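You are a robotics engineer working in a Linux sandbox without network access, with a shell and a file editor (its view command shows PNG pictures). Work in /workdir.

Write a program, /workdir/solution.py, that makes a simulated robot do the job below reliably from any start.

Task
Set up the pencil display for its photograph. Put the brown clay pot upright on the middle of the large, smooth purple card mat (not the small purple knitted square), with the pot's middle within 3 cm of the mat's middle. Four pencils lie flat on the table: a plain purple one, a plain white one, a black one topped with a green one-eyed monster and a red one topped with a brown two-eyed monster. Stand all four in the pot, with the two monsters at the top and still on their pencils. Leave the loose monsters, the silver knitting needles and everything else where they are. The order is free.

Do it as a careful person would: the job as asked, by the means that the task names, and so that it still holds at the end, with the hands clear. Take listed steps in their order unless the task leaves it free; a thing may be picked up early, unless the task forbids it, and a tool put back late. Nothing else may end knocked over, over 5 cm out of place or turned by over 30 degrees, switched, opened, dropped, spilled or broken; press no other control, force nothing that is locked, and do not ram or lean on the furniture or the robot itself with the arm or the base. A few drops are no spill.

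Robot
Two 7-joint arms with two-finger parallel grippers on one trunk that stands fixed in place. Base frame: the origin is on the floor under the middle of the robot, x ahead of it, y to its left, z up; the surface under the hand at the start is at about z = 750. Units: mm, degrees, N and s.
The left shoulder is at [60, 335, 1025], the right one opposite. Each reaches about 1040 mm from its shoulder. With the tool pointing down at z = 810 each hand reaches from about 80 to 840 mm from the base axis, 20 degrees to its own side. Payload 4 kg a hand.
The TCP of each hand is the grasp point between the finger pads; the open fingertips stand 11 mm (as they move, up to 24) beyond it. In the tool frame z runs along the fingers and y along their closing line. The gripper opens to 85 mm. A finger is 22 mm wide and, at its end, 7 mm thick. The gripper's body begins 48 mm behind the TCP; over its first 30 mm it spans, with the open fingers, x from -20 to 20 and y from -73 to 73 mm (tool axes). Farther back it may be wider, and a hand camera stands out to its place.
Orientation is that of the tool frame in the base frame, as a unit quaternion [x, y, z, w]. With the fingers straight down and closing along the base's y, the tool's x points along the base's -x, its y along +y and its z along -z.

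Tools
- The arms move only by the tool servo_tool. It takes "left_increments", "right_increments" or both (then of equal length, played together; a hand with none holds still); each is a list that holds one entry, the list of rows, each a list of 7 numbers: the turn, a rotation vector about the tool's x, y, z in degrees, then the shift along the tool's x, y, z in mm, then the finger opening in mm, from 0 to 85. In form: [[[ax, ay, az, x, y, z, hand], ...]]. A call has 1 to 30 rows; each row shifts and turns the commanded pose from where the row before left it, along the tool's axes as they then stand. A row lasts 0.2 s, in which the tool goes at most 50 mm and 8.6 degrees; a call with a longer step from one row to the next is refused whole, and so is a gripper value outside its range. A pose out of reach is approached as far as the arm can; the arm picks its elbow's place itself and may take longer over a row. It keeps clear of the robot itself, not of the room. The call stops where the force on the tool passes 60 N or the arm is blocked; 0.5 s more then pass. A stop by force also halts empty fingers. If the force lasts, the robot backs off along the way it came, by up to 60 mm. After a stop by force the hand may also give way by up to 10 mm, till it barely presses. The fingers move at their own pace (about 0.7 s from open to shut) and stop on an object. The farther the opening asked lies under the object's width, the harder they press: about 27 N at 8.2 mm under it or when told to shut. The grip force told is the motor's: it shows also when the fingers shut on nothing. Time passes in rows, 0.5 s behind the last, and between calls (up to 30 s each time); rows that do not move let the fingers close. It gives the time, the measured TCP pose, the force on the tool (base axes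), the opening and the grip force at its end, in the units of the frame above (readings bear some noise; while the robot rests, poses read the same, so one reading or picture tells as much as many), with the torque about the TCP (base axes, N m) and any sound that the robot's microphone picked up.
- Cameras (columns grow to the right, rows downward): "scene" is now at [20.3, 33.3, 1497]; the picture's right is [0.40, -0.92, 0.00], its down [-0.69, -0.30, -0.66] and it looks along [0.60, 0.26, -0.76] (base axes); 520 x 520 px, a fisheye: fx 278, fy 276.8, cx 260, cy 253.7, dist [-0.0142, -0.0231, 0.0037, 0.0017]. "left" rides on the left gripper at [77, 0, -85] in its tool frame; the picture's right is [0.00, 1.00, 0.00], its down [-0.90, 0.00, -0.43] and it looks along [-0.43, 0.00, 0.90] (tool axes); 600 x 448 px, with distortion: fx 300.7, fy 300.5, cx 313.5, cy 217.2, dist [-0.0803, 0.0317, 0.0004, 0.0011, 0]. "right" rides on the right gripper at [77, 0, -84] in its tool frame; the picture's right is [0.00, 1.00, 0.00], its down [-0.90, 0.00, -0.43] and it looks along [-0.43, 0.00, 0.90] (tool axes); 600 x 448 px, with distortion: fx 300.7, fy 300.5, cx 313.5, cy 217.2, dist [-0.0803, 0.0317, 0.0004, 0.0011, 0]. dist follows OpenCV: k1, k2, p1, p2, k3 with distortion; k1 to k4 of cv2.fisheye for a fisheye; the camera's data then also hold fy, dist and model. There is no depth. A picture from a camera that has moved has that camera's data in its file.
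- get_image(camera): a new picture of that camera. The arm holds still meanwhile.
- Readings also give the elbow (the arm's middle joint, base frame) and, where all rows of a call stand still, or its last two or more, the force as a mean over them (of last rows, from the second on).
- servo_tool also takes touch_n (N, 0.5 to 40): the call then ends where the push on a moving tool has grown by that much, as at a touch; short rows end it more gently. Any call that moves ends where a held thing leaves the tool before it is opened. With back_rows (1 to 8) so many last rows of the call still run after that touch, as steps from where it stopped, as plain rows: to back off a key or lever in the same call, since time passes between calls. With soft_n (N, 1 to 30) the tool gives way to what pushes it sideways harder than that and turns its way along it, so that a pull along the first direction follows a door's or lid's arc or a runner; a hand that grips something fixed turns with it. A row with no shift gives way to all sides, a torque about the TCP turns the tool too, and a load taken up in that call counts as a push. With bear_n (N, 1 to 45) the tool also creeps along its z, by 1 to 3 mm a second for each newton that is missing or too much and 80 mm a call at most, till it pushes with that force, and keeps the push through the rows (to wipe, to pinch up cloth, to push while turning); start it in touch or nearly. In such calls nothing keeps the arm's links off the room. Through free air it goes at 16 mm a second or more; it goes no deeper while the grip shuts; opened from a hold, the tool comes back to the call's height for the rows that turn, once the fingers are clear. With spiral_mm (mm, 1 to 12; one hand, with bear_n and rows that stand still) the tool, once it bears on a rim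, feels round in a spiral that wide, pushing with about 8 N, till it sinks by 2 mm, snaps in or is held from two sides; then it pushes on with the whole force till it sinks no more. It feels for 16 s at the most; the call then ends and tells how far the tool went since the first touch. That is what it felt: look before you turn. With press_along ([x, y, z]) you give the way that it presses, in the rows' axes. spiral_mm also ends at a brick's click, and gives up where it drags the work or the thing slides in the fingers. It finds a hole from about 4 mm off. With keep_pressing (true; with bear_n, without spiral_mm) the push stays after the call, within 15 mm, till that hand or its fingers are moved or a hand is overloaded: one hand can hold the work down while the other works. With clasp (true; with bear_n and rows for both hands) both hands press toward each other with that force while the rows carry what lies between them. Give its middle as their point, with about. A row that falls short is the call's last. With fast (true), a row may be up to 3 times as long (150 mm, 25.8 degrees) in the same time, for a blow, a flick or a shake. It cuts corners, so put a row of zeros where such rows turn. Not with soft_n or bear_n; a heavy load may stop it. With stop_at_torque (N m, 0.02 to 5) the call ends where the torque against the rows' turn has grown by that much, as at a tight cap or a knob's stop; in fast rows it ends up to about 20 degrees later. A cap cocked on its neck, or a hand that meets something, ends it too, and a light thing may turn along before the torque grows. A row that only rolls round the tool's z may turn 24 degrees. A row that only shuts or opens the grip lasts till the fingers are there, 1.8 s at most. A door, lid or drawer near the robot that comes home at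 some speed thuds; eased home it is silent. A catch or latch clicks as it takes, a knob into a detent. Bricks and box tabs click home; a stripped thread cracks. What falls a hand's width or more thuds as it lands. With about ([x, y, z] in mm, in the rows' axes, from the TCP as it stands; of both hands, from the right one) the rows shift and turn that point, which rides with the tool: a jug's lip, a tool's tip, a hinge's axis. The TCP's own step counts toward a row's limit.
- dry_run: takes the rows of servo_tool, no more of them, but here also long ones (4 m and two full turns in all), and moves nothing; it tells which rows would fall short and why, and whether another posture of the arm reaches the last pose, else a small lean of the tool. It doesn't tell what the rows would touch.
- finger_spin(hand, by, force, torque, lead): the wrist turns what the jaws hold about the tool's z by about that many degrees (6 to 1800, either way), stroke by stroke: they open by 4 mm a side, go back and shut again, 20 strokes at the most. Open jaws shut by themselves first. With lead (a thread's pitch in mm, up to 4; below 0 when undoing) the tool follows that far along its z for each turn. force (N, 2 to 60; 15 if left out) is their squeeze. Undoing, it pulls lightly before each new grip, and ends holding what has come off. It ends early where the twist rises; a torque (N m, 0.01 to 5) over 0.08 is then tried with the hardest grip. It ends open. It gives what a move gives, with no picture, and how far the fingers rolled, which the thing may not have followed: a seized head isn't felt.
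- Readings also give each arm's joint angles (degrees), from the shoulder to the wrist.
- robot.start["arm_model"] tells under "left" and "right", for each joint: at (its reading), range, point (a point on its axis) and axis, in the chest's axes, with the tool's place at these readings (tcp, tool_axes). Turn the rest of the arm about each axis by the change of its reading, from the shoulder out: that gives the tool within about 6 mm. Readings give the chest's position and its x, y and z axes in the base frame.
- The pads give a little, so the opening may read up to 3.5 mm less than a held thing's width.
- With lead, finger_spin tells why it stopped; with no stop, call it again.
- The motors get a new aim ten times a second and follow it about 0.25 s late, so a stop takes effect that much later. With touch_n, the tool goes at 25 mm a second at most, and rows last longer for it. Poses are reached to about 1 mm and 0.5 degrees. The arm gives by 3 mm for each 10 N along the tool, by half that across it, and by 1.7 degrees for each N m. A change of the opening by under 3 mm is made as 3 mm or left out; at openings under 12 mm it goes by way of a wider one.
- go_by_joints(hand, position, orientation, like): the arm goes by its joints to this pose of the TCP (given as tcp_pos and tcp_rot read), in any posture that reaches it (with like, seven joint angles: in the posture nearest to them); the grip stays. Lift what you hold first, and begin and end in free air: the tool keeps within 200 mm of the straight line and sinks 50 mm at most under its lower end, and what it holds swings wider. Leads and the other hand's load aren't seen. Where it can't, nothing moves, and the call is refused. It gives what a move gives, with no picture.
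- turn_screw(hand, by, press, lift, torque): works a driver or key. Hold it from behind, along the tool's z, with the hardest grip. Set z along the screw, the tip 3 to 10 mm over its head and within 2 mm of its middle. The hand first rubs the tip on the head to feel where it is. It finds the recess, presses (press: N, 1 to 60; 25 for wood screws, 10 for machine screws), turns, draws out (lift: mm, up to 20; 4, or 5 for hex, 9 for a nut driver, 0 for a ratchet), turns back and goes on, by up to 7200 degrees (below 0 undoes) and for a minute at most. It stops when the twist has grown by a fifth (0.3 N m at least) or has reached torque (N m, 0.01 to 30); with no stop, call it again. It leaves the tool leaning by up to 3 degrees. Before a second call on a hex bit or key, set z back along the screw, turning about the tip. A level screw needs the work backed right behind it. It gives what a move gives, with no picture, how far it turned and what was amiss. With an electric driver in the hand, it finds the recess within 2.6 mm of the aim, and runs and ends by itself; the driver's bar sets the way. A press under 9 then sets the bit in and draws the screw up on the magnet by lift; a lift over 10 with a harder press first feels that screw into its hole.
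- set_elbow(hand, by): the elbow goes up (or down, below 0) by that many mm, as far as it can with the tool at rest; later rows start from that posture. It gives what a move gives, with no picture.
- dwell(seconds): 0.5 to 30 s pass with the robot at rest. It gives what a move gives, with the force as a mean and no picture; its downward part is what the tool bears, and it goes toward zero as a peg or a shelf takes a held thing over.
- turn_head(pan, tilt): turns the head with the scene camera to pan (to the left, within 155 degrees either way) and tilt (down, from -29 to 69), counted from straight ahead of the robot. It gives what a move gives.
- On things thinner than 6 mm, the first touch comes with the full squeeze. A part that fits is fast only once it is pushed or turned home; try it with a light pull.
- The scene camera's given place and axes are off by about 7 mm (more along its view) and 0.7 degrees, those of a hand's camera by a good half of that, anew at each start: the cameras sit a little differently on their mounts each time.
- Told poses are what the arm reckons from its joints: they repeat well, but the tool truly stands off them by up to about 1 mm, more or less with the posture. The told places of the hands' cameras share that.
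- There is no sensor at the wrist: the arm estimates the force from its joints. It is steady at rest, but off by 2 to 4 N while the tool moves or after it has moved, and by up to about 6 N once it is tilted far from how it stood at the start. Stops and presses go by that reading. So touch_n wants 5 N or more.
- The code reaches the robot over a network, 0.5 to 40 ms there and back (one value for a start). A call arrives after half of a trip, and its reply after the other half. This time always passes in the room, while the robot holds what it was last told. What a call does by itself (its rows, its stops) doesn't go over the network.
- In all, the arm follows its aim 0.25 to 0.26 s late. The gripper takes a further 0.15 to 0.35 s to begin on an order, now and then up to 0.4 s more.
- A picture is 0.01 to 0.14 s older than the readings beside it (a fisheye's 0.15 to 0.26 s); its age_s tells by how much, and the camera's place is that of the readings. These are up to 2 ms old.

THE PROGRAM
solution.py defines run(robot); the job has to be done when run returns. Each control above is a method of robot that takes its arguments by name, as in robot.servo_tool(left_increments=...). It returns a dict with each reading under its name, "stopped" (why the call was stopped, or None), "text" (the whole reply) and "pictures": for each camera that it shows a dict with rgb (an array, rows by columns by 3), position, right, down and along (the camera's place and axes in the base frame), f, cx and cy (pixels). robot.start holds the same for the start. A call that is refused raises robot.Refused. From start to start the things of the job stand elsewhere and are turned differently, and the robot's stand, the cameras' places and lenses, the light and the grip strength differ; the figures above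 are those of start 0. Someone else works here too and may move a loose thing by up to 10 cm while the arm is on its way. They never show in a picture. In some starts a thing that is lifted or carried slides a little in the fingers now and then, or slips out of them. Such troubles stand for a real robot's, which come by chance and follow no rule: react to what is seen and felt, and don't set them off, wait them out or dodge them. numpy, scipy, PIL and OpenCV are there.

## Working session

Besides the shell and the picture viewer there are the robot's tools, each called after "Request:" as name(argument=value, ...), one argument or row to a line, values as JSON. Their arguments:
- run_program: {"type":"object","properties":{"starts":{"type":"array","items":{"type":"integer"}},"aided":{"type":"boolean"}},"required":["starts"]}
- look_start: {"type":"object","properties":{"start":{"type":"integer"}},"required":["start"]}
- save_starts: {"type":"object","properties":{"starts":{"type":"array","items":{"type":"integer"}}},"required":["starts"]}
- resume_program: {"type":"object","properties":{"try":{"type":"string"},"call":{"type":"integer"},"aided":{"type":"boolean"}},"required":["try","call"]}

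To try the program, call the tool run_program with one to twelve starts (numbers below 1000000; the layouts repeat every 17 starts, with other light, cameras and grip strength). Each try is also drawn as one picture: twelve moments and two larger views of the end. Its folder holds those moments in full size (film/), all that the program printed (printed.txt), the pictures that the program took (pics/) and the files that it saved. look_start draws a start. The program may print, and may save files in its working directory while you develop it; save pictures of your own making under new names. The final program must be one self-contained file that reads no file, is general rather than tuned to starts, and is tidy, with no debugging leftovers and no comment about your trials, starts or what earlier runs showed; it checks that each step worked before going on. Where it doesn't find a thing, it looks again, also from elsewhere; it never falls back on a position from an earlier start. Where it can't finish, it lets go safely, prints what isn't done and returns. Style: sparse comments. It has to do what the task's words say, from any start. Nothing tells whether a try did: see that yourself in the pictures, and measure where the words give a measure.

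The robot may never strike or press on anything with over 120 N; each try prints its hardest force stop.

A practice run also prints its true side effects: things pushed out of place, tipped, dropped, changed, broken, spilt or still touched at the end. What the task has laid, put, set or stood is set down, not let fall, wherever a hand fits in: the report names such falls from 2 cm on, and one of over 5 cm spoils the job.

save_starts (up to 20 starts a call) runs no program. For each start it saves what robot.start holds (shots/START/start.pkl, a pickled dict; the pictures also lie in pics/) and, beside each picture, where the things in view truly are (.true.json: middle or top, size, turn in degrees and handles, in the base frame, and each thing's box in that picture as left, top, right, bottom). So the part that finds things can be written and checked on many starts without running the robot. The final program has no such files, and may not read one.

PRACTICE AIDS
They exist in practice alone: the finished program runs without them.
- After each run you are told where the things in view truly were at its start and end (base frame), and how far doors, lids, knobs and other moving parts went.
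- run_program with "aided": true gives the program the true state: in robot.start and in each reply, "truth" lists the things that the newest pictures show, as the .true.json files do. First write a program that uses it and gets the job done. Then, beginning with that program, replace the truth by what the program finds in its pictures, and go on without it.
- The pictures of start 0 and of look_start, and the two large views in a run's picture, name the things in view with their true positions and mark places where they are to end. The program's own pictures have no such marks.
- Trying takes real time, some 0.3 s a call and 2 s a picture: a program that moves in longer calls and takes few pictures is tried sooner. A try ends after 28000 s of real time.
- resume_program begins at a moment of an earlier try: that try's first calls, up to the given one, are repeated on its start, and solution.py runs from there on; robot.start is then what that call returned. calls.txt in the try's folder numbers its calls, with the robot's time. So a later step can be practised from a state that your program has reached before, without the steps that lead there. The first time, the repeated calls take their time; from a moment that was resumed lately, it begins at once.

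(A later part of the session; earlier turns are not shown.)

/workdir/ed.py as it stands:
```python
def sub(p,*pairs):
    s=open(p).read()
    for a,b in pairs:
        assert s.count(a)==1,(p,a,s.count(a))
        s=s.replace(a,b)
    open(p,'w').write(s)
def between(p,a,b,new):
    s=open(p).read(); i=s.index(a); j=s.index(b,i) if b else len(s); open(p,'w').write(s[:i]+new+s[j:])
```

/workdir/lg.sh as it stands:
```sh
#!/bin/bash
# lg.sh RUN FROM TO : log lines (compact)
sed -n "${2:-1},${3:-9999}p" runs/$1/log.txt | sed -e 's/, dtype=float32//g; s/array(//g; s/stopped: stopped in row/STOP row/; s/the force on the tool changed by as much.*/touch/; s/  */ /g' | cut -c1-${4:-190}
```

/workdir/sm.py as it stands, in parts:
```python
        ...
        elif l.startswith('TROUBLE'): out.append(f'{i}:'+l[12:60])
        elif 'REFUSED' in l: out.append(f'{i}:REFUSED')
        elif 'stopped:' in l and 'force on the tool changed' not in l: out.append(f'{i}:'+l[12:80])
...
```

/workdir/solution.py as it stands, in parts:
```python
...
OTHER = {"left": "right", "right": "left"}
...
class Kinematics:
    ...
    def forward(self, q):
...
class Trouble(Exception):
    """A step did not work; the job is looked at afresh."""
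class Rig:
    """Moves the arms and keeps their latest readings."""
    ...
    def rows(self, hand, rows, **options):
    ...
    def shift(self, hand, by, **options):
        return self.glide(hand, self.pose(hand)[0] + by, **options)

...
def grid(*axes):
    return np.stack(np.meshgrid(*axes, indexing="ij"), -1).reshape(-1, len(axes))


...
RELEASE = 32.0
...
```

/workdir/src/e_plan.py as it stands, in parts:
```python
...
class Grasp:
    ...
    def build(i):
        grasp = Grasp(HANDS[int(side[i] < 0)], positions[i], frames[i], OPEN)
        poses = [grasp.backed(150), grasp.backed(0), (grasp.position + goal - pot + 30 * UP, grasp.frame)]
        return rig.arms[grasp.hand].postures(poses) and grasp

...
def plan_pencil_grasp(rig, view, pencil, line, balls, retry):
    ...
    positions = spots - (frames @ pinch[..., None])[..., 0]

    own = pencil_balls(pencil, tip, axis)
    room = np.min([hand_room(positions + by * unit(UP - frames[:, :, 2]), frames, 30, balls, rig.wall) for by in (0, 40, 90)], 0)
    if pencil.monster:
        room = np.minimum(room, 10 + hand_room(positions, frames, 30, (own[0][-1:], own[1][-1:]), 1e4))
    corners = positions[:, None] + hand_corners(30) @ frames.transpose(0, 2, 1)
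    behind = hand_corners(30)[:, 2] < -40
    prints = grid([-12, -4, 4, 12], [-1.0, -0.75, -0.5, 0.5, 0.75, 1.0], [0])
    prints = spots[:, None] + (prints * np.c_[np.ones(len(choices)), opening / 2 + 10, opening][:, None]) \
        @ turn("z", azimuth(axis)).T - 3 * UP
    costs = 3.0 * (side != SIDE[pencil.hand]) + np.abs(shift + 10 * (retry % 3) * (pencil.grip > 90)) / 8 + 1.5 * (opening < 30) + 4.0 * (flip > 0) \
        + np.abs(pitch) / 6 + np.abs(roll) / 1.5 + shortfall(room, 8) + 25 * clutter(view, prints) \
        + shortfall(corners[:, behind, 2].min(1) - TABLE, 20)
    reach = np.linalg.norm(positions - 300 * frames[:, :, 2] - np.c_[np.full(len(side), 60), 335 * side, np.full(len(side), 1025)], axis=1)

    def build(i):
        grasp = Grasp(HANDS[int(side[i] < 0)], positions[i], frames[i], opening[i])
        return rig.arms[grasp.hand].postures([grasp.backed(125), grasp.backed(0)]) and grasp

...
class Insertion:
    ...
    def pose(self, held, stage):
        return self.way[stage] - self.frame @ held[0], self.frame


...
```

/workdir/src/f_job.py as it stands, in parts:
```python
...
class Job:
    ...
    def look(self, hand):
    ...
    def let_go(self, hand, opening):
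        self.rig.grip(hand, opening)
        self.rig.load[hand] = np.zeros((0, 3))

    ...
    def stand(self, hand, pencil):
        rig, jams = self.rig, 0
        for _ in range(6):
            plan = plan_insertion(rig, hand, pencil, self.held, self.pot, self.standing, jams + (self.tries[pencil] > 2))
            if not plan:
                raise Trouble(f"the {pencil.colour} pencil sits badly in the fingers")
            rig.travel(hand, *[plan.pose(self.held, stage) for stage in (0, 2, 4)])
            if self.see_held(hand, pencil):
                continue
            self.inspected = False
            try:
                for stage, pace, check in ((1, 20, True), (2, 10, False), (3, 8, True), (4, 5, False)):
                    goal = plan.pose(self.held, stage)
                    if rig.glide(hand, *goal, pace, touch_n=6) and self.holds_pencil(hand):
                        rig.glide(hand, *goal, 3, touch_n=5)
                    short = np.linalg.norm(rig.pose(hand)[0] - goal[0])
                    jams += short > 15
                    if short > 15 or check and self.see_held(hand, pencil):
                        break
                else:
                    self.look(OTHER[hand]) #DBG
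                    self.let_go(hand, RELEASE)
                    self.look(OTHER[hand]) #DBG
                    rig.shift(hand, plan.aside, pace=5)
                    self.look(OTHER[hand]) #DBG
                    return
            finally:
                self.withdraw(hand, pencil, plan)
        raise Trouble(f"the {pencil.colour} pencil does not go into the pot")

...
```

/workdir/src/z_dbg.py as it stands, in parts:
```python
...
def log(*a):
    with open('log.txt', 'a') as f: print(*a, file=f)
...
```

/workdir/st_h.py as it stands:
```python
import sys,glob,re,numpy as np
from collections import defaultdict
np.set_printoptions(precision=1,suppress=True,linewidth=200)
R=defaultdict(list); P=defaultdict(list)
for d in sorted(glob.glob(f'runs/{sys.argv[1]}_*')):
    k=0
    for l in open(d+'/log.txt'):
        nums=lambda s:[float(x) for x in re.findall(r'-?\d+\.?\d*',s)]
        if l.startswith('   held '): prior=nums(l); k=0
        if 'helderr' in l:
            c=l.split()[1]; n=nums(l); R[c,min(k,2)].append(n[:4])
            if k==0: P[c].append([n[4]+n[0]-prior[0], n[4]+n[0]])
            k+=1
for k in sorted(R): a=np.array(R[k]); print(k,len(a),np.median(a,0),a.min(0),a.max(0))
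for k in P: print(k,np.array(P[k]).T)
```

Request:
run_program(
  starts=[24,22,6],
  aided=true,
)

```text
start 24: the program ran to its end; ended at 329 s after 199 calls; force stops 0; side effects: none; picture: runs/013_start24/film.png
truly, at the start (base frame, mm): clay pot middle [587.0, -112.0, 783.0], turned -22.0 degrees; display mat middle [836.0, 0.0, 751.0], turned -90.0 degrees; blunt pencil middle [520.0, 115.0, 754.0], turned -90.0 degrees; clay pot top [587.0, -112.0, 755.0], turned -22.0 degrees; blunt pencil middle [440.0, -140.0, 754.0], turned -90.0 degrees; pencil middle [413.0, 36.0, 761.0], turned -14.0 degrees; pencil middle [309.0, -25.0, 759.0], turned -92.0 degrees; eyeless monster topper middle [535.0, -309.0, 766.0], turned -98.0 degrees; eyeless monster topper middle [629.0, -306.0, 766.0], turned -80.0 degrees; three-eyed monster topper middle [538.0, -211.0, 771.0], turned -76.0 degrees; knitted square middle [526.0, -434.0, 753.0], its own corners [[487.0, -381.0, 754.0], [494.0, -482.0, 753.0], [563.0, -487.0, 753.0], [556.0, -387.0, 753.0]], 100% lying open; shaggy monster topper middle [638.0, -235.0, 773.0], turned -110.0 degrees; knitted square middle [620.0, -440.0, 753.0], its own corners [[590.0, -381.0, 753.0], [580.0, -481.0, 753.0], [647.0, -499.0, 755.0], [658.0, -399.0, 753.0]], 100% lying open; stuffing wad middle [717.0, -324.0, 759.0]; stuffing wad middle [720.0, -384.0, 762.0]; knitted eye middle [550.0, -535.0, 764.0], turned 60.0 degrees
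truly, at the end (base frame, mm): clay pot middle [838.0, 3.0, 784.0], turned -21.0 degrees; display mat middle [836.0, 0.0, 751.0], turned -90.0 degrees; blunt pencil middle [854.0, 21.0, 821.0], turned -135.0 degrees; clay pot top [838.0, 3.0, 756.0], turned -21.0 degrees; blunt pencil middle [864.0, 7.0, 826.0], turned -141.0 degrees; pencil middle [836.0, -14.0, 812.0], turned 4.0 degrees; pencil middle [833.0, 27.0, 822.0], turned 146.0 degrees; knitting mill crank middle [590.0, 431.0, 918.0], turned to 0.0 degrees (shut 0.0, open 360.0); needle ring middle [590.0, 545.0, 901.0], turned to 0.0 degrees (shut 0.0, open 360.0); yarn oddment middle [520.0, 300.0, 766.0], turned -90.0 degrees; eyeless monster topper middle [535.0, -309.0, 766.0], turned -98.0 degrees; yarn oddment middle [580.0, 312.0, 766.0], turned -40.0 degrees; knitted square middle [526.0, -434.0, 753.0], its own corners [[487.0, -381.0, 754.0], [494.0, -482.0, 753.0], [563.0, -487.0, 753.0], [556.0, -387.0, 753.0]], 100% lying open; three-eyed monster topper middle [538.0, -211.0, 771.0], turned -76.0 degrees; row counter middle [570.0, 235.0, 761.0], turned -90.0 degrees; eyeless monster topper middle [629.0, -306.0, 766.0], turned -80.0 degrees
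truly, parts that move: knitting mill crank turns from 0 (shut) to 360 (open) degrees: 0 at the start, 0 to 0 on the way, 0 at the end; needle ring turns from 0 (shut) to 360 (open) degrees: 0 at the start, 0 to 0 on the way, 0 at the end; row counter button slides from 0 (shut) to 4 (open) mm: -0 at the start, -0 to -0 on the way, -0 at the end
The display is set up.

start 22: the program ran to its end; ended at 326 s after 204 calls; force stops 0; side effects: none; picture: runs/013_start22/film.png
truly, at the start (base frame, mm): clay pot middle [547.0, -150.0, 783.0], turned -78.0 degrees; display mat middle [836.0, -50.0, 751.0], turned -90.0 degrees; blunt pencil middle [520.0, 65.0, 754.0], turned -90.0 degrees; clay pot top [547.0, -150.0, 755.0], turned -78.0 degrees; blunt pencil middle [440.0, -190.0, 754.0], turned -90.0 degrees; pencil middle [413.0, -14.0, 761.0], turned -14.0 degrees; pencil middle [309.0, -75.0, 759.0], turned -92.0 degrees; eyeless monster topper middle [535.0, -359.0, 766.0], turned -98.0 degrees; eyeless monster topper middle [629.0, -356.0, 766.0], turned -80.0 degrees; knitted square middle [526.0, -484.0, 753.0], its own corners [[487.0, -431.0, 754.0], [494.0, -532.0, 753.0], [563.0, -537.0, 753.0], [556.0, -437.0, 753.0]], 100% lying open; shaggy monster topper middle [638.0, -285.0, 773.0], turned -110.0 degrees; knitted square middle [620.0, -490.0, 753.0], its own corners [[590.0, -431.0, 753.0], [580.0, -531.0, 753.0], [647.0, -549.0, 755.0], [658.0, -449.0, 753.0]], 100% lying open; three-eyed monster topper middle [538.0, -261.0, 771.0], turned -76.0 degrees; stuffing wad middle [717.0, -374.0, 759.0]; stuffing wad middle [720.0, -434.0, 762.0]; glue stick cap middle [800.0, -435.0, 830.0], turned -75.0 degrees
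truly, at the end (base frame, mm): clay pot middle [838.0, -52.0, 784.0], turned -78.0 degrees; display mat middle [836.0, -50.0, 751.0], turned -90.0 degrees; blunt pencil middle [857.0, -39.0, 821.0], turned 172.0 degrees; clay pot top [838.0, -52.0, 756.0], turned -78.0 degrees; blunt pencil middle [862.0, -60.0, 826.0], turned 116.0 degrees; pencil middle [838.0, -72.0, 814.0], turned 18.0 degrees; pencil middle [834.0, -27.0, 824.0], turned 86.0 degrees; knitting mill crank middle [590.0, 381.0, 918.0], turned to 0.0 degrees (shut 0.0, open 360.0); needle ring middle [590.0, 495.0, 901.0], turned to 0.0 degrees (shut 0.0, open 360.0); eyeless monster topper middle [535.0, -359.0, 766.0], turned -98.0 degrees; yarn oddment middle [520.0, 250.0, 766.0], turned -90.0 degrees; three-eyed monster topper middle [538.0, -261.0, 771.0], turned -76.0 degrees; yarn oddment middle [580.0, 262.0, 766.0], turned -40.0 degrees; knitted square middle [526.0, -484.0, 753.0], its own corners [[487.0, -431.0, 754.0], [494.0, -532.0, 753.0], [563.0, -537.0, 753.0], [556.0, -437.0, 753.0]], 100% lying open; eyeless monster topper middle [629.0, -356.0, 766.0], turned -80.0 degrees; shaggy monster topper middle [638.0, -285.0, 773.0], turned -110.0 degrees
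truly, parts that move: knitting mill crank turns from 0 (shut) to 360 (open) degrees: 0 at the start, 0 to 0 on the way, 0 at the end; needle ring turns from 0 (shut) to 360 (open) degrees: 0 at the start, 0 to 0 on the way, 0 at the end; row counter button slides from 0 (shut) to 4 (open) mm: -0 at the start, -0 to -0 on the way, -0 at the end; counter reset button slides from 0 (shut) to 4 (open) mm: -0 at the start, -0 to -0 on the way, -0 at the end
The display is set up.

start 6: the program ran to its end; ended at 349 s after 208 calls; force stops 0; side effects: none; picture: runs/013_start6/film.png
truly, at the start (base frame, mm): clay pot middle [562.0, -28.0, 783.0], turned -128.0 degrees; display mat middle [836.0, 0.0, 751.0], turned -90.0 degrees; blunt pencil middle [520.0, 115.0, 754.0], turned -90.0 degrees; clay pot top [562.0, -28.0, 755.0], turned -128.0 degrees; blunt pencil middle [440.0, -140.0, 754.0], turned -90.0 degrees; pencil middle [413.0, 36.0, 761.0], turned -14.0 degrees; pencil middle [309.0, -25.0, 759.0], turned -92.0 degrees; three-eyed monster topper middle [538.0, -211.0, 771.0], turned -76.0 degrees; row counter button middle [560.0, 235.0, 774.0], slid to -0.0 (shut 0.0, open 4.0); eyeless monster topper middle [535.0, -309.0, 766.0], turned -98.0 degrees; shaggy monster topper middle [638.0, -235.0, 773.0], turned -110.0 degrees; row counter middle [570.0, 235.0, 761.0], turned -90.0 degrees; eyeless monster topper middle [629.0, -306.0, 766.0], turned -80.0 degrees; yarn strand middle [634.0, 145.0, 751.0]; yarn oddment middle [520.0, 300.0, 766.0], turned -90.0 degrees; one-eyed monster topper middle [403.0, -26.0, 765.0], turned -14.0 degrees
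truly, at the end (base frame, mm): clay pot middle [838.0, 4.0, 784.0], turned -128.0 degrees; display mat middle [836.0, 0.0, 751.0], turned -90.0 degrees; blunt pencil middle [856.0, 19.0, 824.0], turned -164.0 degrees; clay pot top [838.0, 4.0, 756.0], turned -128.0 degrees; blunt pencil middle [863.0, 6.0, 825.0], turned -144.0 degrees; pencil middle [838.0, -14.0, 812.0], turned 28.0 degrees; pencil middle [838.0, 28.0, 822.0], turned 146.0 degrees; knitting mill crank middle [590.0, 431.0, 918.0], turned to 0.0 degrees (shut 0.0, open 360.0); needle ring middle [590.0, 545.0, 901.0], turned to 0.0 degrees (shut 0.0, open 360.0); yarn oddment middle [520.0, 300.0, 766.0], turned -90.0 degrees; eyeless monster topper middle [535.0, -309.0, 766.0], turned -98.0 degrees; yarn oddment middle [580.0, 312.0, 766.0], turned -40.0 degrees; knitted square middle [526.0, -434.0, 753.0], its own corners [[487.0, -381.0, 754.0], [494.0, -482.0, 753.0], [563.0, -487.0, 753.0], [556.0, -387.0, 753.0]], 100% lying open; three-eyed monster topper middle [538.0, -211.0, 771.0], turned -76.0 degrees; row counter middle [570.0, 235.0, 761.0], turned -90.0 degrees; eyeless monster topper middle [629.0, -306.0, 766.0], turned -80.0 degrees
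truly, parts that move: row counter button slides from 0 (shut) to 4 (open) mm: -0 at the start, -0 to -0 on the way, -0 at the end; knitting mill crank turns from 0 (shut) to 360 (open) degrees: 0 at the start, 0 to 0 on the way, 0 at the end; needle ring turns from 0 (shut) to 360 (open) degrees: 0 at the start, 0 to 0 on the way, 0 at the end
The display is set up.
```

```bash
cd /workdir && python sm.py 013; python st_h.py 013 | tail -8; for r in 013_start24 013_start22 013_start6; do echo "== $r"; n=$(grep -n "> stand .* black" runs/$r/log.txt | head -1 | cut -d: -f1); ./lg.sh $r $((n-1)) 999 200 | grep "insertion\|look .* stand\|sight_pot left\|STOP\|  held" | sed 's/ red(3.*//' ; done
```

```text
013_start6    t349  we:5/32/z825 pe:40/27/z824 bk:-90/35/z812 rd:90/33/z822 | 46:MOVE white [ 440 -140  754]>[498 -87 754]
013_start22    t326  we:-18/30/z826 pe:34/31/z821 bk:-90/31/z814 rd:99/32/z824 | 
013_start24    t329  we:9/32/z826 pe:48/31/z821 bk:-97/35/z812 rd:102/33/z822 | 46:MOVE white [ 440 -140  754]>[467 -55 754]
white [[  -0.1    0.6    1.4]
 [ -99.6 -100.   -99.5]]
purple [[ -1.5  -1.4  -1.4]
 [-96.5 -95.9 -95.9]]
black [[ -0.5  -1.8  -0.8]
 [-82.2 -84.3 -82.5]]
red [[   0.3   -0.4    0.1]
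 [-103.3 -103.8 -102.9]]
== 013_start24
 insertion [ 0 0 20 17] [2.3 1.6 0. ]
 look 51 stand right t239 pot(838,3,784)/0 white(863,2,823)/34 purple(852,22,823)/28 black(839,-2,821)/16
 look 52 stand right t241 pot(838,3,784)/0 white(863,1,823)/34 purple(849,24,824)/27 black(840,-10,816)/28
 look 53 stand right t242 pot(838,3,784)/0 white(863,0,824)/33 purple(847,25,825)/25 black(838,-13,813)/33
 look 54 sight_pot left t254 pot(838,3,784)/0 white(863,0,824)/33 purple(847,25,824)/26 black(835,-14,812)/34
 STOP row 5 (right hand): touch
 insertion [10 9 10 24] [0. 0.9 0. ]
 look 63 stand left t300 pot(838,3,784)/0 white(863,0,825)/31 purple(853,21,822)/30 black(836,-14,812)/35 red(829,23,828)/24
 look 64 stand left t302 pot(838,3,784)/0 white(864,7,826)/32 purple(854,21,821)/31 black(836,-14,812)/35 red(833,27,822)/33
 look 65 stand left t303 pot(838,3,784)/0 white(864,7,826)/32 purple(854,21,821)/31 black(836,-14,812)/35 red(833,27,822)/33
 look 66 sight_pot left t316 pot(838,3,784)/0 white(864,7,826)/32 purple(854,21,821)/31 black(836,-14,812)/35 red(833,27,822)/33
== 013_start22
 insertion [ 0 -5 20 17] [2.1 1.1 0. ]
 look 48 stand right t228 pot(838,-52,784)/0 white(862,-47,823)/35 purple(853,-34,823)/28 black(836,-62,824)/17
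 look 49 stand right t230 pot(838,-52,784)/0 white(862,-49,823)/34 purple(853,-34,823)/29 black(837,-70,817)/27
 look 50 stand right t231 pot(838,-52,784)/0 white(863,-49,823)/34 purple(853,-34,823)/29 black(837,-72,816)/29
 look 51 sight_pot left t243 pot(838,-52,784)/0 white(863,-49,823)/34 purple(853,-34,823)/29 black(837,-72,816)/29
 STOP row 5 (right hand): touch
 insertion [ 0 5 20 24] [0.7 1. 0. ]
 look 60 stand left t288 pot(838,-52,784)/0 white(863,-54,824)/32 purple(857,-39,821)/31 black(838,-72,814)/31 red(838,-32,828)/24
 look 61 stand left t290 pot(838,-52,784)/0 white(862,-60,826)/30 purple(857,-39,821)/31 black(838,-72,814)/31 red(834,-27,824)/32
 look 62 stand left t291 pot(838,-52,784)/0 white(862,-60,826)/30 purple(857,-39,821)/31 black(838,-72,814)/31 red(834,-27,824)/32
 look 63 sight_pot left t304 pot(838,-52,784)/0 white(862,-60,826)/30 purple(857,-39,821)/31 black(838,-72,814)/31 red(834,-27,824)/32
== 013_start6
 insertion [ 0 -5 20 17] [2.2 1.5 0. ]
 look 51 stand right t238 pot(838,4,784)/0 white(863,4,822)/35 purple(853,22,825)/25 black(835,-3,823)/16
 look 52 stand right t240 pot(838,4,784)/0 white(863,1,823)/34 purple(855,21,824)/26 black(837,-11,817)/26
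 look 53 stand right t241 pot(838,4,784)/0 white(863,1,823)/34 purple(853,22,825)/25 black(834,-16,814)/31
 look 54 sight_pot left t253 pot(838,4,784)/0 white(863,1,823)/34 purple(853,22,825)/25 black(834,-16,814)/31
 STOP row 5 (right hand): touch
 insertion [ 0 9 10 24] [0. 1.2 0. ]
 look 64 stand left t321 pot(838,4,784)/0 white(863,1,824)/32 purple(855,20,824)/27 black(836,-16,814)/32 red(830,25,828)/24
 look 65 stand left t322 pot(838,4,784)/0 white(863,6,825)/32 purple(856,19,824)/27 black(838,-14,812)/35 red(838,28,822)/33
 look 66 stand left t324 pot(838,4,784)/0 white(863,6,825)/32 purple(856,19,824)/27 black(838,-14,812)/35 red(838,28,822)/33
 look 67 sight_pot left t336 pot(838,4,784)/0 white(863,6,825)/32 purple(856,19,824)/27 black(838,-14,812)/35 red(838,28,822)/33
```

```bash
cd /workdir && python - <<'E'
from ed import *
sub('src/e_plan.py',
('''    prints = grid([-12, -4, 4, 12], [-1.0, -0.75, -0.5, 0.5, 0.75, 1.0], [0])
''','''    prints = grid([-12, -4] + [4, 12] * (not pencil.monster), [-1.0, -0.75, -0.5, 0.5, 0.75, 1.0], [0])
'''))
sub('src/f_job.py',
("""                    self.look(OTHER[hand]) #DBG
                    self.let_go(hand, RELEASE)
                    self.look(OTHER[hand]) #DBG
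                    rig.shift(hand, plan.aside, pace=5)
                    self.look(OTHER[hand]) #DBG
""","""                    self.let_go(hand, RELEASE)
                    rig.shift(hand, plan.aside, pace=5)
"""))
E
cat > src/z_fault.py <<'E'

# practice only: drops each pencil once, at a chosen stage
_F={}; _stand=Job.stand; _see2=Job.see_held; _follow=Rig.follow
def _drop(rig,hand,why):
    log('   INJECT',why,rig.pose(hand)[0])
    rig.rows(hand,[[0,0,0,0,0,0,24]]*3); rig.rows(hand,[[0,0,0,0,0,0,0]]*3); _F['now']=None
def stand(self,hand,pencil):
    rng=_F.setdefault('rng',np.random.default_rng(int(abs(self.rig.robot.start['right_tcp_pos'][1])*10)+SALT))
    _F['now']=None
    if pencil not in _F and pencil.colour in WHICH:
        _F[pencil]=1; _F['now']=rng.choice(STAGES); _F['n']=0; _F['hand']=hand
    return _stand(self,hand,pencil)
def see_held2(self,hand,pencil):
    _F['n']=_F.get('n',0)+1
    if _F.get('now')==['','before','over','in'][min(_F['n'],3)]: _drop(self.rig,hand,pencil.colour+' '+_F['now'])
    return _see2(self,hand,pencil)
def follow(self,hand,route,pose):
    if _F.get('now') in('lift','mid') and hand==_F['hand']:
        if _F['now']=='mid' and len(route)>1:
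            q=route[(len(route)-1)//2]; _follow(self,hand,route[:(len(route)+1)//2],[v[0] for v in self.arms[hand].forward(q)[:2]])
        _drop(self.rig,hand,_F['now']); raise Trouble('injected drop')
    return _follow(self,hand,route,pose)
Job.stand=stand; Job.see_held=see_held2; Rig.follow=follow
E
cat > build.sh <<'E'
#!/bin/bash
# build.sh dev | final | fault "WHICH" "STAGES" SALT
cd /workdir
if [ "$1" = final ]; then cat src/[a-f]_*.py | grep -v '#DBG$' | python -c "import sys,re; print(re.sub(r'\n{4,}','\n\n\n',sys.stdin.read()),end='')" > solution.py
else cat src/[a-f]_*.py src/z_dbg.py > solution.py; fi
if [ "$1" = fault ]; then echo "WHICH='$2'.split(); STAGES='$3'.split(); SALT=${4:-0}" >> solution.py; cat src/z_fault.py >> solution.py; fi
python -m py_compile solution.py && wc -l solution.py
E
sed -i "s/elif 'REFUSED' in l/elif 'INJECT' in l: out.append(f'{i}:'+l[3:].split('[')[0])\n        elif 'REFUSED' in l/" sm.py
./build.sh fault "black red" "lift mid before" 0
```

```text
1339 solution.py
```

Request:
run_program(
  starts=[0,1,2,3],
  aided=true,
)

```text
start 0: the program crashed; ended at 206 s after 122 calls; force stops 0; side effects: pencil black is still touched; picture: runs/014_start0/film.png
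truly, at the start (base frame, mm): clay pot middle [573.0, -104.0, 783.0], turned -60.0 degrees; display mat middle [836.0, 0.0, 751.0], turned -90.0 degrees; blunt pencil middle [520.0, 115.0, 754.0], turned -90.0 degrees; clay pot top [573.0, -104.0, 755.0], turned -60.0 degrees; blunt pencil middle [440.0, -140.0, 754.0], turned -90.0 degrees; pencil middle [413.0, 36.0, 761.0], turned -14.0 degrees; pencil middle [309.0, -25.0, 759.0], turned -92.0 degrees; three-eyed monster topper middle [538.0, -211.0, 771.0], turned -76.0 degrees; eyeless monster topper middle [535.0, -309.0, 766.0], turned -98.0 degrees; shaggy monster topper middle [638.0, -235.0, 773.0], turned -110.0 degrees; one-eyed monster topper middle [403.0, -26.0, 765.0], turned -14.0 degrees; row counter button middle [560.0, 235.0, 774.0], slid to -0.0 (shut 0.0, open 4.0); eyeless monster topper middle [629.0, -305.0, 766.0], turned -80.0 degrees; row counter middle [570.0, 235.0, 761.0], turned -90.0 degrees; yarn oddment middle [520.0, 300.0, 766.0], turned -90.0 degrees; yarn strand middle [634.0, 145.0, 751.0]
truly, at the end (base frame, mm): clay pot middle [839.0, 3.0, 784.0], turned -59.0 degrees; display mat middle [836.0, 0.0, 751.0], turned -90.0 degrees; blunt pencil middle [858.0, 15.0, 819.0], turned 127.0 degrees; clay pot top [839.0, 3.0, 756.0], turned -59.0 degrees; blunt pencil middle [864.0, 5.0, 822.0], turned -177.0 degrees; pencil middle [412.0, 37.0, 871.0], turned -20.0 degrees; pencil middle [309.0, -25.0, 759.0], turned -92.0 degrees; one-eyed monster topper middle [403.0, -25.0, 877.0], turned -20.0 degrees; shaggy monster topper middle [638.0, -235.0, 773.0], turned -110.0 degrees; two-eyed monster topper middle [230.0, -26.0, 763.0], turned -92.0 degrees; three-eyed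 monster topper middle [538.0, -211.0, 771.0], turned -76.0 degrees; eyeless monster topper middle [629.0, -305.0, 766.0], turned -80.0 degrees; stuffing wad middle [717.0, -324.0, 759.0]; eyeless monster topper middle [535.0, -309.0, 766.0], turned -98.0 degrees; knitting needle middle [717.0, 24.0, 753.0], turned -1.0 degrees; knitting needle middle [732.0, 34.0, 753.0], turned -4.0 degrees
truly, parts that move: row counter button slides from 0 (shut) to 4 (open) mm: -0 at the start, -0 to -0 on the way, -0 at the end; knitting mill crank turns from 0 (shut) to 360 (open) degrees: 0 at the start, 0 to 0 on the way, 0 at the end; needle ring turns from 0 (shut) to 360 (open) degrees: 0 at the start, 0 to 0 on the way, 0 at the end
Traceback (most recent call last):
  File "solution.py", line 1144, in move_pencil
    self.stand(hand, pencil)
    ~~~~~~~~~~^^^^^^^^^^^^^^
  File "solution.py", line 1328, in stand
    return _stand(self,hand,pencil)
  File "solution.py", line 1302, in wrapped
    r=f(self,*a)
  File "solution.py", line 1184, in stand
    rig.travel(hand, *[plan.pose(self.held, stage) for stage in (0, 2, 4)])
    ~~~~~~~~~~^^^^^^^^^^^^^^^^^^^^^^^^^^^^^^^^^^^^^^^^^^^^^^^^^^^^^^^^^^^^^
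  File "solution.py", line 324, in travel
    if not (self.try_travel(hand, poses)
            ~~~~~~~~~~~~~~~^^^^^^^^^^^^^
  File "solution.py", line 310, in try_travel
    self.follow(hand, route, poses[0])
    ~~~~~~~~~~~^^^^^^^^^^^^^^^^^^^^^^^
  File "solution.py", line 1337, in follow
    _drop(self.rig,hand,_F['now']); raise Trouble('injected drop')
          ^^^^^^^^
AttributeError: 'Rig' object has no attribute 'rig'

During handling of the above exception, another exception occurred:

Traceback (most recent call last):
  File "solution.py", line 1267, in run
    if troubles > 14 or not job.step():
                            ~~~~~~~~^^
  File "solution.py", line 1250, in step
    self.move_pencil(waiting[0])
    ~~~~~~~~~~~~~~~~^^^^^^^^^^^^
  File "solution.py", line 1302, in wrapped
    r=f(self,*a)
  File "solution.py", line 1147, in move_pencil
    self.lay_down(hand, pencil)
    ~~~~~~~~~~~~~^^^^^^^^^^^^^^
  File "solution.py", line 1302, in wrapped
    r=f(self,*a)
  File "solution.py", line 1228, in lay_down
    rig.travel(hand, (place.position + 130 * UP, place.frame), place.backed(0))
    ~~~~~~~~~~^^^^^^^^^^^^^^^^^^^^^^^^^^^^^^^^^^^^^^^^^^^^^^^^^^^^^^^^^^^^^^^^^
  File "solution.py", line 324, in travel
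    if not (self.try_travel(hand, poses)
            ~~~~~~~~~~~~~~~^^^^^^^^^^^^^
  File "solution.py", line 310, in try_travel
    self.follow(hand, route, poses[0])
    ~~~~~~~~~~~^^^^^^^^^^^^^^^^^^^^^^^
  File "solution.py", line 1337, in follow
    _drop(self.rig,hand,_F['now']); raise Trouble('injected drop')
          ^^^^^^^^
AttributeError: 'Rig' object has no attribute 'rig'

start 1: the program crashed; ended at 251 s after 137 calls; force stops 0; side effects: pencil black is still touched; picture: runs/014_start1/film.png
truly, at the start (base frame, mm): clay pot middle [627.0, 57.0, 783.0], turned -46.0 degrees; display mat middle [836.0, 50.0, 751.0], turned -90.0 degrees; blunt pencil middle [520.0, 165.0, 754.0], turned -90.0 degrees; clay pot top [627.0, 57.0, 755.0], turned -46.0 degrees; blunt pencil middle [440.0, -90.0, 754.0], turned -90.0 degrees; pencil middle [413.0, 86.0, 761.0], turned -14.0 degrees; pencil middle [309.0, 25.0, 759.0], turned -92.0 degrees; three-eyed monster topper middle [538.0, -161.0, 771.0], turned -76.0 degrees; one-eyed monster topper middle [403.0, 24.0, 765.0], turned -14.0 degrees; row counter button middle [560.0, 285.0, 774.0], slid to -0.0 (shut 0.0, open 4.0); knitting mill crank middle [590.0, 481.0, 918.0], turned to 0.0 degrees (shut 0.0, open 360.0); row counter middle [570.0, 285.0, 761.0], turned -90.0 degrees; yarn oddment middle [520.0, 350.0, 766.0], turned -90.0 degrees; eyeless monster topper middle [535.0, -259.0, 766.0], turned -98.0 degrees; shaggy monster topper middle [638.0, -185.0, 773.0], turned -110.0 degrees; yarn oddment middle [580.0, 362.0, 766.0], turned -40.0 degrees
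truly, at the end (base frame, mm): clay pot middle [840.0, 50.0, 784.0], turned -46.0 degrees; display mat middle [836.0, 50.0, 751.0], turned -90.0 degrees; blunt pencil middle [860.0, 61.0, 819.0], turned -137.0 degrees; clay pot top [840.0, 50.0, 756.0], turned -46.0 degrees; blunt pencil middle [865.0, 53.0, 822.0], turned -168.0 degrees; pencil middle [585.0, 69.0, 901.0], turned -18.0 degrees; pencil middle [309.0, 25.0, 759.0], turned -92.0 degrees; one-eyed monster topper middle [598.0, 22.0, 940.0], turned -18.0 degrees; shaggy monster topper middle [638.0, -185.0, 773.0], turned -110.0 degrees; knitting needle middle [717.0, 74.0, 753.0], turned -1.0 degrees; three-eyed monster topper middle [538.0, -161.0, 771.0], turned -76.0 degrees; yarn strand middle [634.0, 195.0, 751.0]; knitting needle middle [732.0, 84.0, 753.0], turned -4.0 degrees; eyeless monster topper middle [629.0, -256.0, 766.0], turned -80.0 degrees; stuffing wad middle [717.0, -274.0, 759.0]; eyeless monster topper middle [535.0, -259.0, 766.0], turned -98.0 degrees
truly, parts that move: row counter button slides from 0 (shut) to 4 (open) mm: -0 at the start, -0 to -0 on the way, -0 at the end; knitting mill crank turns from 0 (shut) to 360 (open) degrees: 0 at the start, 0 to 0 on the way, 0 at the end; needle ring turns from 0 (shut) to 360 (open) degrees: 0 at the start, 0 to 0 on the way, 0 at the end
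Traceback (most recent call last):
  File "solution.py", line 1144, in move_pencil
    self.stand(hand, pencil)
    ~~~~~~~~~~^^^^^^^^^^^^^^
  File "solution.py", line 1328, in stand
    return _stand(self,hand,pencil)
  File "solution.py", line 1302, in wrapped
    r=f(self,*a)
  File "solution.py", line 1184, in stand
    rig.travel(hand, *[plan.pose(self.held, stage) for stage in (0, 2, 4)])
    ~~~~~~~~~~^^^^^^^^^^^^^^^^^^^^^^^^^^^^^^^^^^^^^^^^^^^^^^^^^^^^^^^^^^^^^
  File "solution.py", line 324, in travel
    if not (self.try_travel(hand, poses)
            ~~~~~~~~~~~~~~~^^^^^^^^^^^^^
  File "solution.py", line 310, in try_travel
    self.follow(hand, route, poses[0])
    ~~~~~~~~~~~^^^^^^^^^^^^^^^^^^^^^^^
  File "solution.py", line 1337, in follow
    _drop(self.rig,hand,_F['now']); raise Trouble('injected drop')
          ^^^^^^^^
AttributeError: 'Rig' object has no attribute 'rig'

During handling of the above exception, another exception occurred:

Traceback (most recent call last):
  File "solution.py", line 1267, in run
    if troubles > 14 or not job.step():
                            ~~~~~~~~^^
  File "solution.py", line 1250, in step
    self.move_pencil(waiting[0])
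    ~~~~~~~~~~~~~~~~^^^^^^^^^^^^
  File "solution.py", line 1302, in wrapped
    r=f(self,*a)
  File "solution.py", line 1147, in move_pencil
    self.lay_down(hand, pencil)
    ~~~~~~~~~~~~~^^^^^^^^^^^^^^
  File "solution.py", line 1302, in wrapped
    r=f(self,*a)
  File "solution.py", line 1228, in lay_down
    rig.travel(hand, (place.position + 130 * UP, place.frame), place.backed(0))
    ~~~~~~~~~~^^^^^^^^^^^^^^^^^^^^^^^^^^^^^^^^^^^^^^^^^^^^^^^^^^^^^^^^^^^^^^^^^
  File "solution.py", line 324, in travel
    if not (self.try_travel(hand, poses)
            ~~~~~~~~~~~~~~~^^^^^^^^^^^^^
  File "solution.py", line 310, in try_travel
    self.follow(hand, route, poses[0])
    ~~~~~~~~~~~^^^^^^^^^^^^^^^^^^^^^^^
  File "solution.py", line 1337, in follow
    _drop(self.rig,hand,_F['now']); raise Trouble('injected drop')
          ^^^^^^^^
AttributeError: 'Rig' object has no attribute 'rig'

start 2: the program crashed; ended at 225 s after 131 calls; force stops 0; side effects: pencil black is still touched; picture: runs/014_start2/film.png
truly, at the start (base frame, mm): clay pot middle [543.0, -56.0, 783.0], turned 98.0 degrees; display mat middle [836.0, 50.0, 751.0], turned -90.0 degrees; blunt pencil middle [520.0, 165.0, 754.0], turned -90.0 degrees; clay pot top [543.0, -56.0, 755.0], turned 98.0 degrees; blunt pencil middle [440.0, -90.0, 754.0], turned -90.0 degrees; pencil middle [413.0, 86.0, 761.0], turned -14.0 degrees; pencil middle [309.0, 25.0, 759.0], turned -92.0 degrees; three-eyed monster topper middle [538.0, -161.0, 771.0], turned -76.0 degrees; row counter button middle [560.0, 285.0, 774.0], slid to -0.0 (shut 0.0, open 4.0); eyeless monster topper middle [535.0, -259.0, 766.0], turned -98.0 degrees; shaggy monster topper middle [638.0, -185.0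, 773.0], turned -110.0 degrees; yarn oddment middle [520.0, 350.0, 766.0], turned -90.0 degrees; knitting mill crank middle [590.0, 481.0, 918.0], turned to 0.0 degrees (shut 0.0, open 360.0); row counter middle [570.0, 285.0, 761.0], turned -90.0 degrees; eyeless monster topper middle [629.0, -256.0, 766.0], turned -80.0 degrees; yarn oddment middle [580.0, 362.0, 766.0], turned -40.0 degrees
truly, at the end (base frame, mm): clay pot middle [833.0, 52.0, 784.0], turned 98.0 degrees; display mat middle [836.0, 50.0, 751.0], turned -90.0 degrees; blunt pencil middle [854.0, 60.0, 819.0], turned 160.0 degrees; clay pot top [833.0, 52.0, 756.0], turned 98.0 degrees; blunt pencil middle [859.0, 53.0, 822.0], turned -177.0 degrees; pencil middle [544.0, 76.0, 897.0], turned -19.0 degrees; pencil middle [309.0, 25.0, 759.0], turned -92.0 degrees; one-eyed monster topper middle [557.0, 26.0, 932.0], turned -19.0 degrees; shaggy monster topper middle [638.0, -185.0, 773.0], turned -110.0 degrees; three-eyed monster topper middle [538.0, -161.0, 771.0], turned -76.0 degrees; eyeless monster topper middle [629.0, -256.0, 766.0], turned -80.0 degrees; yarn strand middle [634.0, 195.0, 751.0]; knitting needle middle [717.0, 74.0, 753.0], turned -1.0 degrees; knitting needle middle [732.0, 84.0, 753.0], turned -4.0 degrees; stuffing wad middle [717.0, -274.0, 759.0]; eyeless monster topper middle [535.0, -259.0, 766.0], turned -98.0 degrees
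truly, parts that move: row counter button slides from 0 (shut) to 4 (open) mm: -0 at the start, -0 to -0 on the way, -0 at the end; knitting mill crank turns from 0 (shut) to 360 (open) degrees: 0 at the start, 0 to 0 on the way, 0 at the end; needle ring turns from 0 (shut) to 360 (open) degrees: 0 at the start, 0 to 0 on the way, 0 at the end
Traceback (most recent call last):
  File "solution.py", line 1144, in move_pencil
    self.stand(hand, pencil)
    ~~~~~~~~~~^^^^^^^^^^^^^^
  File "solution.py", line 1328, in stand
    return _stand(self,hand,pencil)
  File "solution.py", line 1302, in wrapped
    r=f(self,*a)
  File "solution.py", line 1184, in stand
    rig.travel(hand, *[plan.pose(self.held, stage) for stage in (0, 2, 4)])
    ~~~~~~~~~~^^^^^^^^^^^^^^^^^^^^^^^^^^^^^^^^^^^^^^^^^^^^^^^^^^^^^^^^^^^^^
  File "solution.py", line 324, in travel
    if not (self.try_travel(hand, poses)
            ~~~~~~~~~~~~~~~^^^^^^^^^^^^^
  File "solution.py", line 310, in try_travel
    self.follow(hand, route, poses[0])
    ~~~~~~~~~~~^^^^^^^^^^^^^^^^^^^^^^^
  File "solution.py", line 1337, in follow
    _drop(self.rig,hand,_F['now']); raise Trouble('injected drop')
          ^^^^^^^^
AttributeError: 'Rig' object has no attribute 'rig'

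During handling of the above exception, another exception occurred:

Traceback (most recent call last):
  File "solution.py", line 1267, in run
    if troubles > 14 or not job.step():
                            ~~~~~~~~^^
  File "solution.py", line 1250, in step
    self.move_pencil(waiting[0])
    ~~~~~~~~~~~~~~~~^^^^^^^^^^^^
  File "solution.py", line 1302, in wrapped
    r=f(self,*a)
  File "solution.py", line 1147, in move_pencil
    self.lay_down(hand, pencil)
    ~~~~~~~~~~~~~^^^^^^^^^^^^^^
  File "solution.py", line 1302, in wrapped
    r=f(self,*a)
  File "solution.py", line 1228, in lay_down
    rig.travel(hand, (place.position + 130 * UP, place.frame), place.backed(0))
    ~~~~~~~~~~^^^^^^^^^^^^^^^^^^^^^^^^^^^^^^^^^^^^^^^^^^^^^^^^^^^^^^^^^^^^^^^^^
  File "solution.py", line 324, in travel
    if not (self.try_travel(hand, poses)
            ~~~~~~~~~~~~~~~^^^^^^^^^^^^^
  File "solution.py", line 310, in try_travel
    self.follow(hand, route, poses[0])
    ~~~~~~~~~~~^^^^^^^^^^^^^^^^^^^^^^^
  File "solution.py", line 1337, in follow
    _drop(self.rig,hand,_F['now']); raise Trouble('injected drop')
          ^^^^^^^^
AttributeError: 'Rig' object has no attribute 'rig'

start 3: the program crashed; ended at 219 s after 129 calls; force stops 0; side effects: pencil black is still touched; picture: runs/014_start3/film.png
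truly, at the start (base frame, mm): clay pot middle [692.0, -107.0, 783.0], turned 175.0 degrees; display mat middle [886.0, -50.0, 751.0], turned -90.0 degrees; blunt pencil middle [570.0, 65.0, 754.0], turned -90.0 degrees; clay pot top [692.0, -107.0, 755.0], turned 175.0 degrees; blunt pencil middle [490.0, -190.0, 754.0], turned -90.0 degrees; pencil middle [463.0, -14.0, 761.0], turned -14.0 degrees; pencil middle [359.0, -75.0, 759.0], turned -92.0 degrees; row counter button middle [610.0, 185.0, 774.0], slid to -0.0 (shut 0.0, open 4.0); three-eyed monster topper middle [588.0, -261.0, 771.0], turned -76.0 degrees; row counter middle [620.0, 185.0, 761.0], turned -90.0 degrees; yarn oddment middle [570.0, 250.0, 766.0], turned -90.0 degrees; one-eyed monster topper middle [453.0, -76.0, 765.0], turned -14.0 degrees; eyeless monster topper middle [585.0, -359.0, 766.0], turned -98.0 degrees; yarn strand middle [684.0, 95.0, 751.0]; yarn oddment middle [630.0, 262.0, 766.0], turned -40.0 degrees; knitting mill crank middle [640.0, 381.0, 918.0], turned to 0.0 degrees (shut 0.0, open 360.0)
truly, at the end (base frame, mm): clay pot middle [887.0, -51.0, 784.0], turned 169.0 degrees; display mat middle [886.0, -50.0, 751.0], turned -90.0 degrees; blunt pencil middle [906.0, -39.0, 819.0], turned -159.0 degrees; clay pot top [887.0, -51.0, 756.0], turned 169.0 degrees; blunt pencil middle [911.0, -47.0, 822.0], turned -170.0 degrees; pencil middle [461.0, -13.0, 871.0], turned -20.0 degrees; pencil middle [359.0, -75.0, 759.0], turned -92.0 degrees; one-eyed monster topper middle [450.0, -74.0, 876.0], turned -20.0 degrees; shaggy monster topper middle [688.0, -285.0, 773.0], turned -110.0 degrees; two-eyed monster topper middle [280.0, -76.0, 763.0], turned -92.0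 degrees; three-eyed monster topper middle [588.0, -261.0, 771.0], turned -76.0 degrees; eyeless monster topper middle [679.0, -356.0, 766.0], turned -80.0 degrees; stuffing wad middle [767.0, -374.0, 759.0]; eyeless monster topper middle [585.0, -359.0, 766.0], turned -98.0 degrees; knitting needle middle [766.0, -26.0, 753.0], turned -1.0 degrees; knitting needle middle [782.0, -16.0, 753.0], turned -4.0 degrees
truly, parts that move: row counter button slides from 0 (shut) to 4 (open) mm: -0 at the start, -0 to -0 on the way, -0 at the end; knitting mill crank turns from 0 (shut) to 360 (open) degrees: 0 at the start, 0 to 0 on the way, 0 at the end; needle ring turns from 0 (shut) to 360 (open) degrees: 0 at the start, 0 to 0 on the way, 0 at the end
Traceback (most recent call last):
  File "solution.py", line 1144, in move_pencil
    self.stand(hand, pencil)
    ~~~~~~~~~~^^^^^^^^^^^^^^
  File "solution.py", line 1328, in stand
    return _stand(self,hand,pencil)
  File "solution.py", line 1302, in wrapped
    r=f(self,*a)
  File "solution.py", line 1184, in stand
    rig.travel(hand, *[plan.pose(self.held, stage) for stage in (0, 2, 4)])
    ~~~~~~~~~~^^^^^^^^^^^^^^^^^^^^^^^^^^^^^^^^^^^^^^^^^^^^^^^^^^^^^^^^^^^^^
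  File "solution.py", line 324, in travel
    if not (self.try_travel(hand, poses)
            ~~~~~~~~~~~~~~~^^^^^^^^^^^^^
  File "solution.py", line 310, in try_travel
    self.follow(hand, route, poses[0])
    ~~~~~~~~~~~^^^^^^^^^^^^^^^^^^^^^^^
  File "solution.py", line 1337, in follow
    _drop(self.rig,hand,_F['now']); raise Trouble('injected drop')
          ^^^^^^^^
AttributeError: 'Rig' object has no attribute 'rig'

During handling of the above exception, another exception occurred:

Traceback (most recent call last):
  File "solution.py", line 1267, in run
    if troubles > 14 or not job.step():
                            ~~~~~~~~^^
  File "solution.py", line 1250, in step
    self.move_pencil(waiting[0])
    ~~~~~~~~~~~~~~~~^^^^^^^^^^^^
  File "solution.py", line 1302, in wrapped
    r=f(self,*a)
  File "solution.py", line 1147, in move_pencil
    self.lay_down(hand, pencil)
    ~~~~~~~~~~~~~^^^^^^^^^^^^^^
  File "solution.py", line 1302, in wrapped
    r=f(self,*a)
  File "solution.py", line 1228, in lay_down
    rig.travel(hand, (place.position + 130 * UP, place.frame), place.backed(0))
    ~~~~~~~~~~^^^^^^^^^^^^^^^^^^^^^^^^^^^^^^^^^^^^^^^^^^^^^^^^^^^^^^^^^^^^^^^^^
  File "solution.py", line 324, in travel
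    if not (self.try_travel(hand, poses)
            ~~~~~~~~~~~~~~~^^^^^^^^^^^^^
  File "solution.py", line 310, in try_travel
    self.follow(hand, route, poses[0])
    ~~~~~~~~~~~^^^^^^^^^^^^^^^^^^^^^^^
  File "solution.py", line 1337, in follow
    _drop(self.rig,hand,_F['now']); raise Trouble('injected drop')
          ^^^^^^^^
AttributeError: 'Rig' object has no attribute 'rig'
```

```bash
cd /workdir && sed -i "s/_drop(self.rig,hand,_F\['now'\]); raise/_drop(self,hand,_F['now']); raise/" src/z_fault.py && rm -rf runs/014_* && ./build.sh fault "black red" "lift mid before" 0
```

```text
1339 solution.py
```

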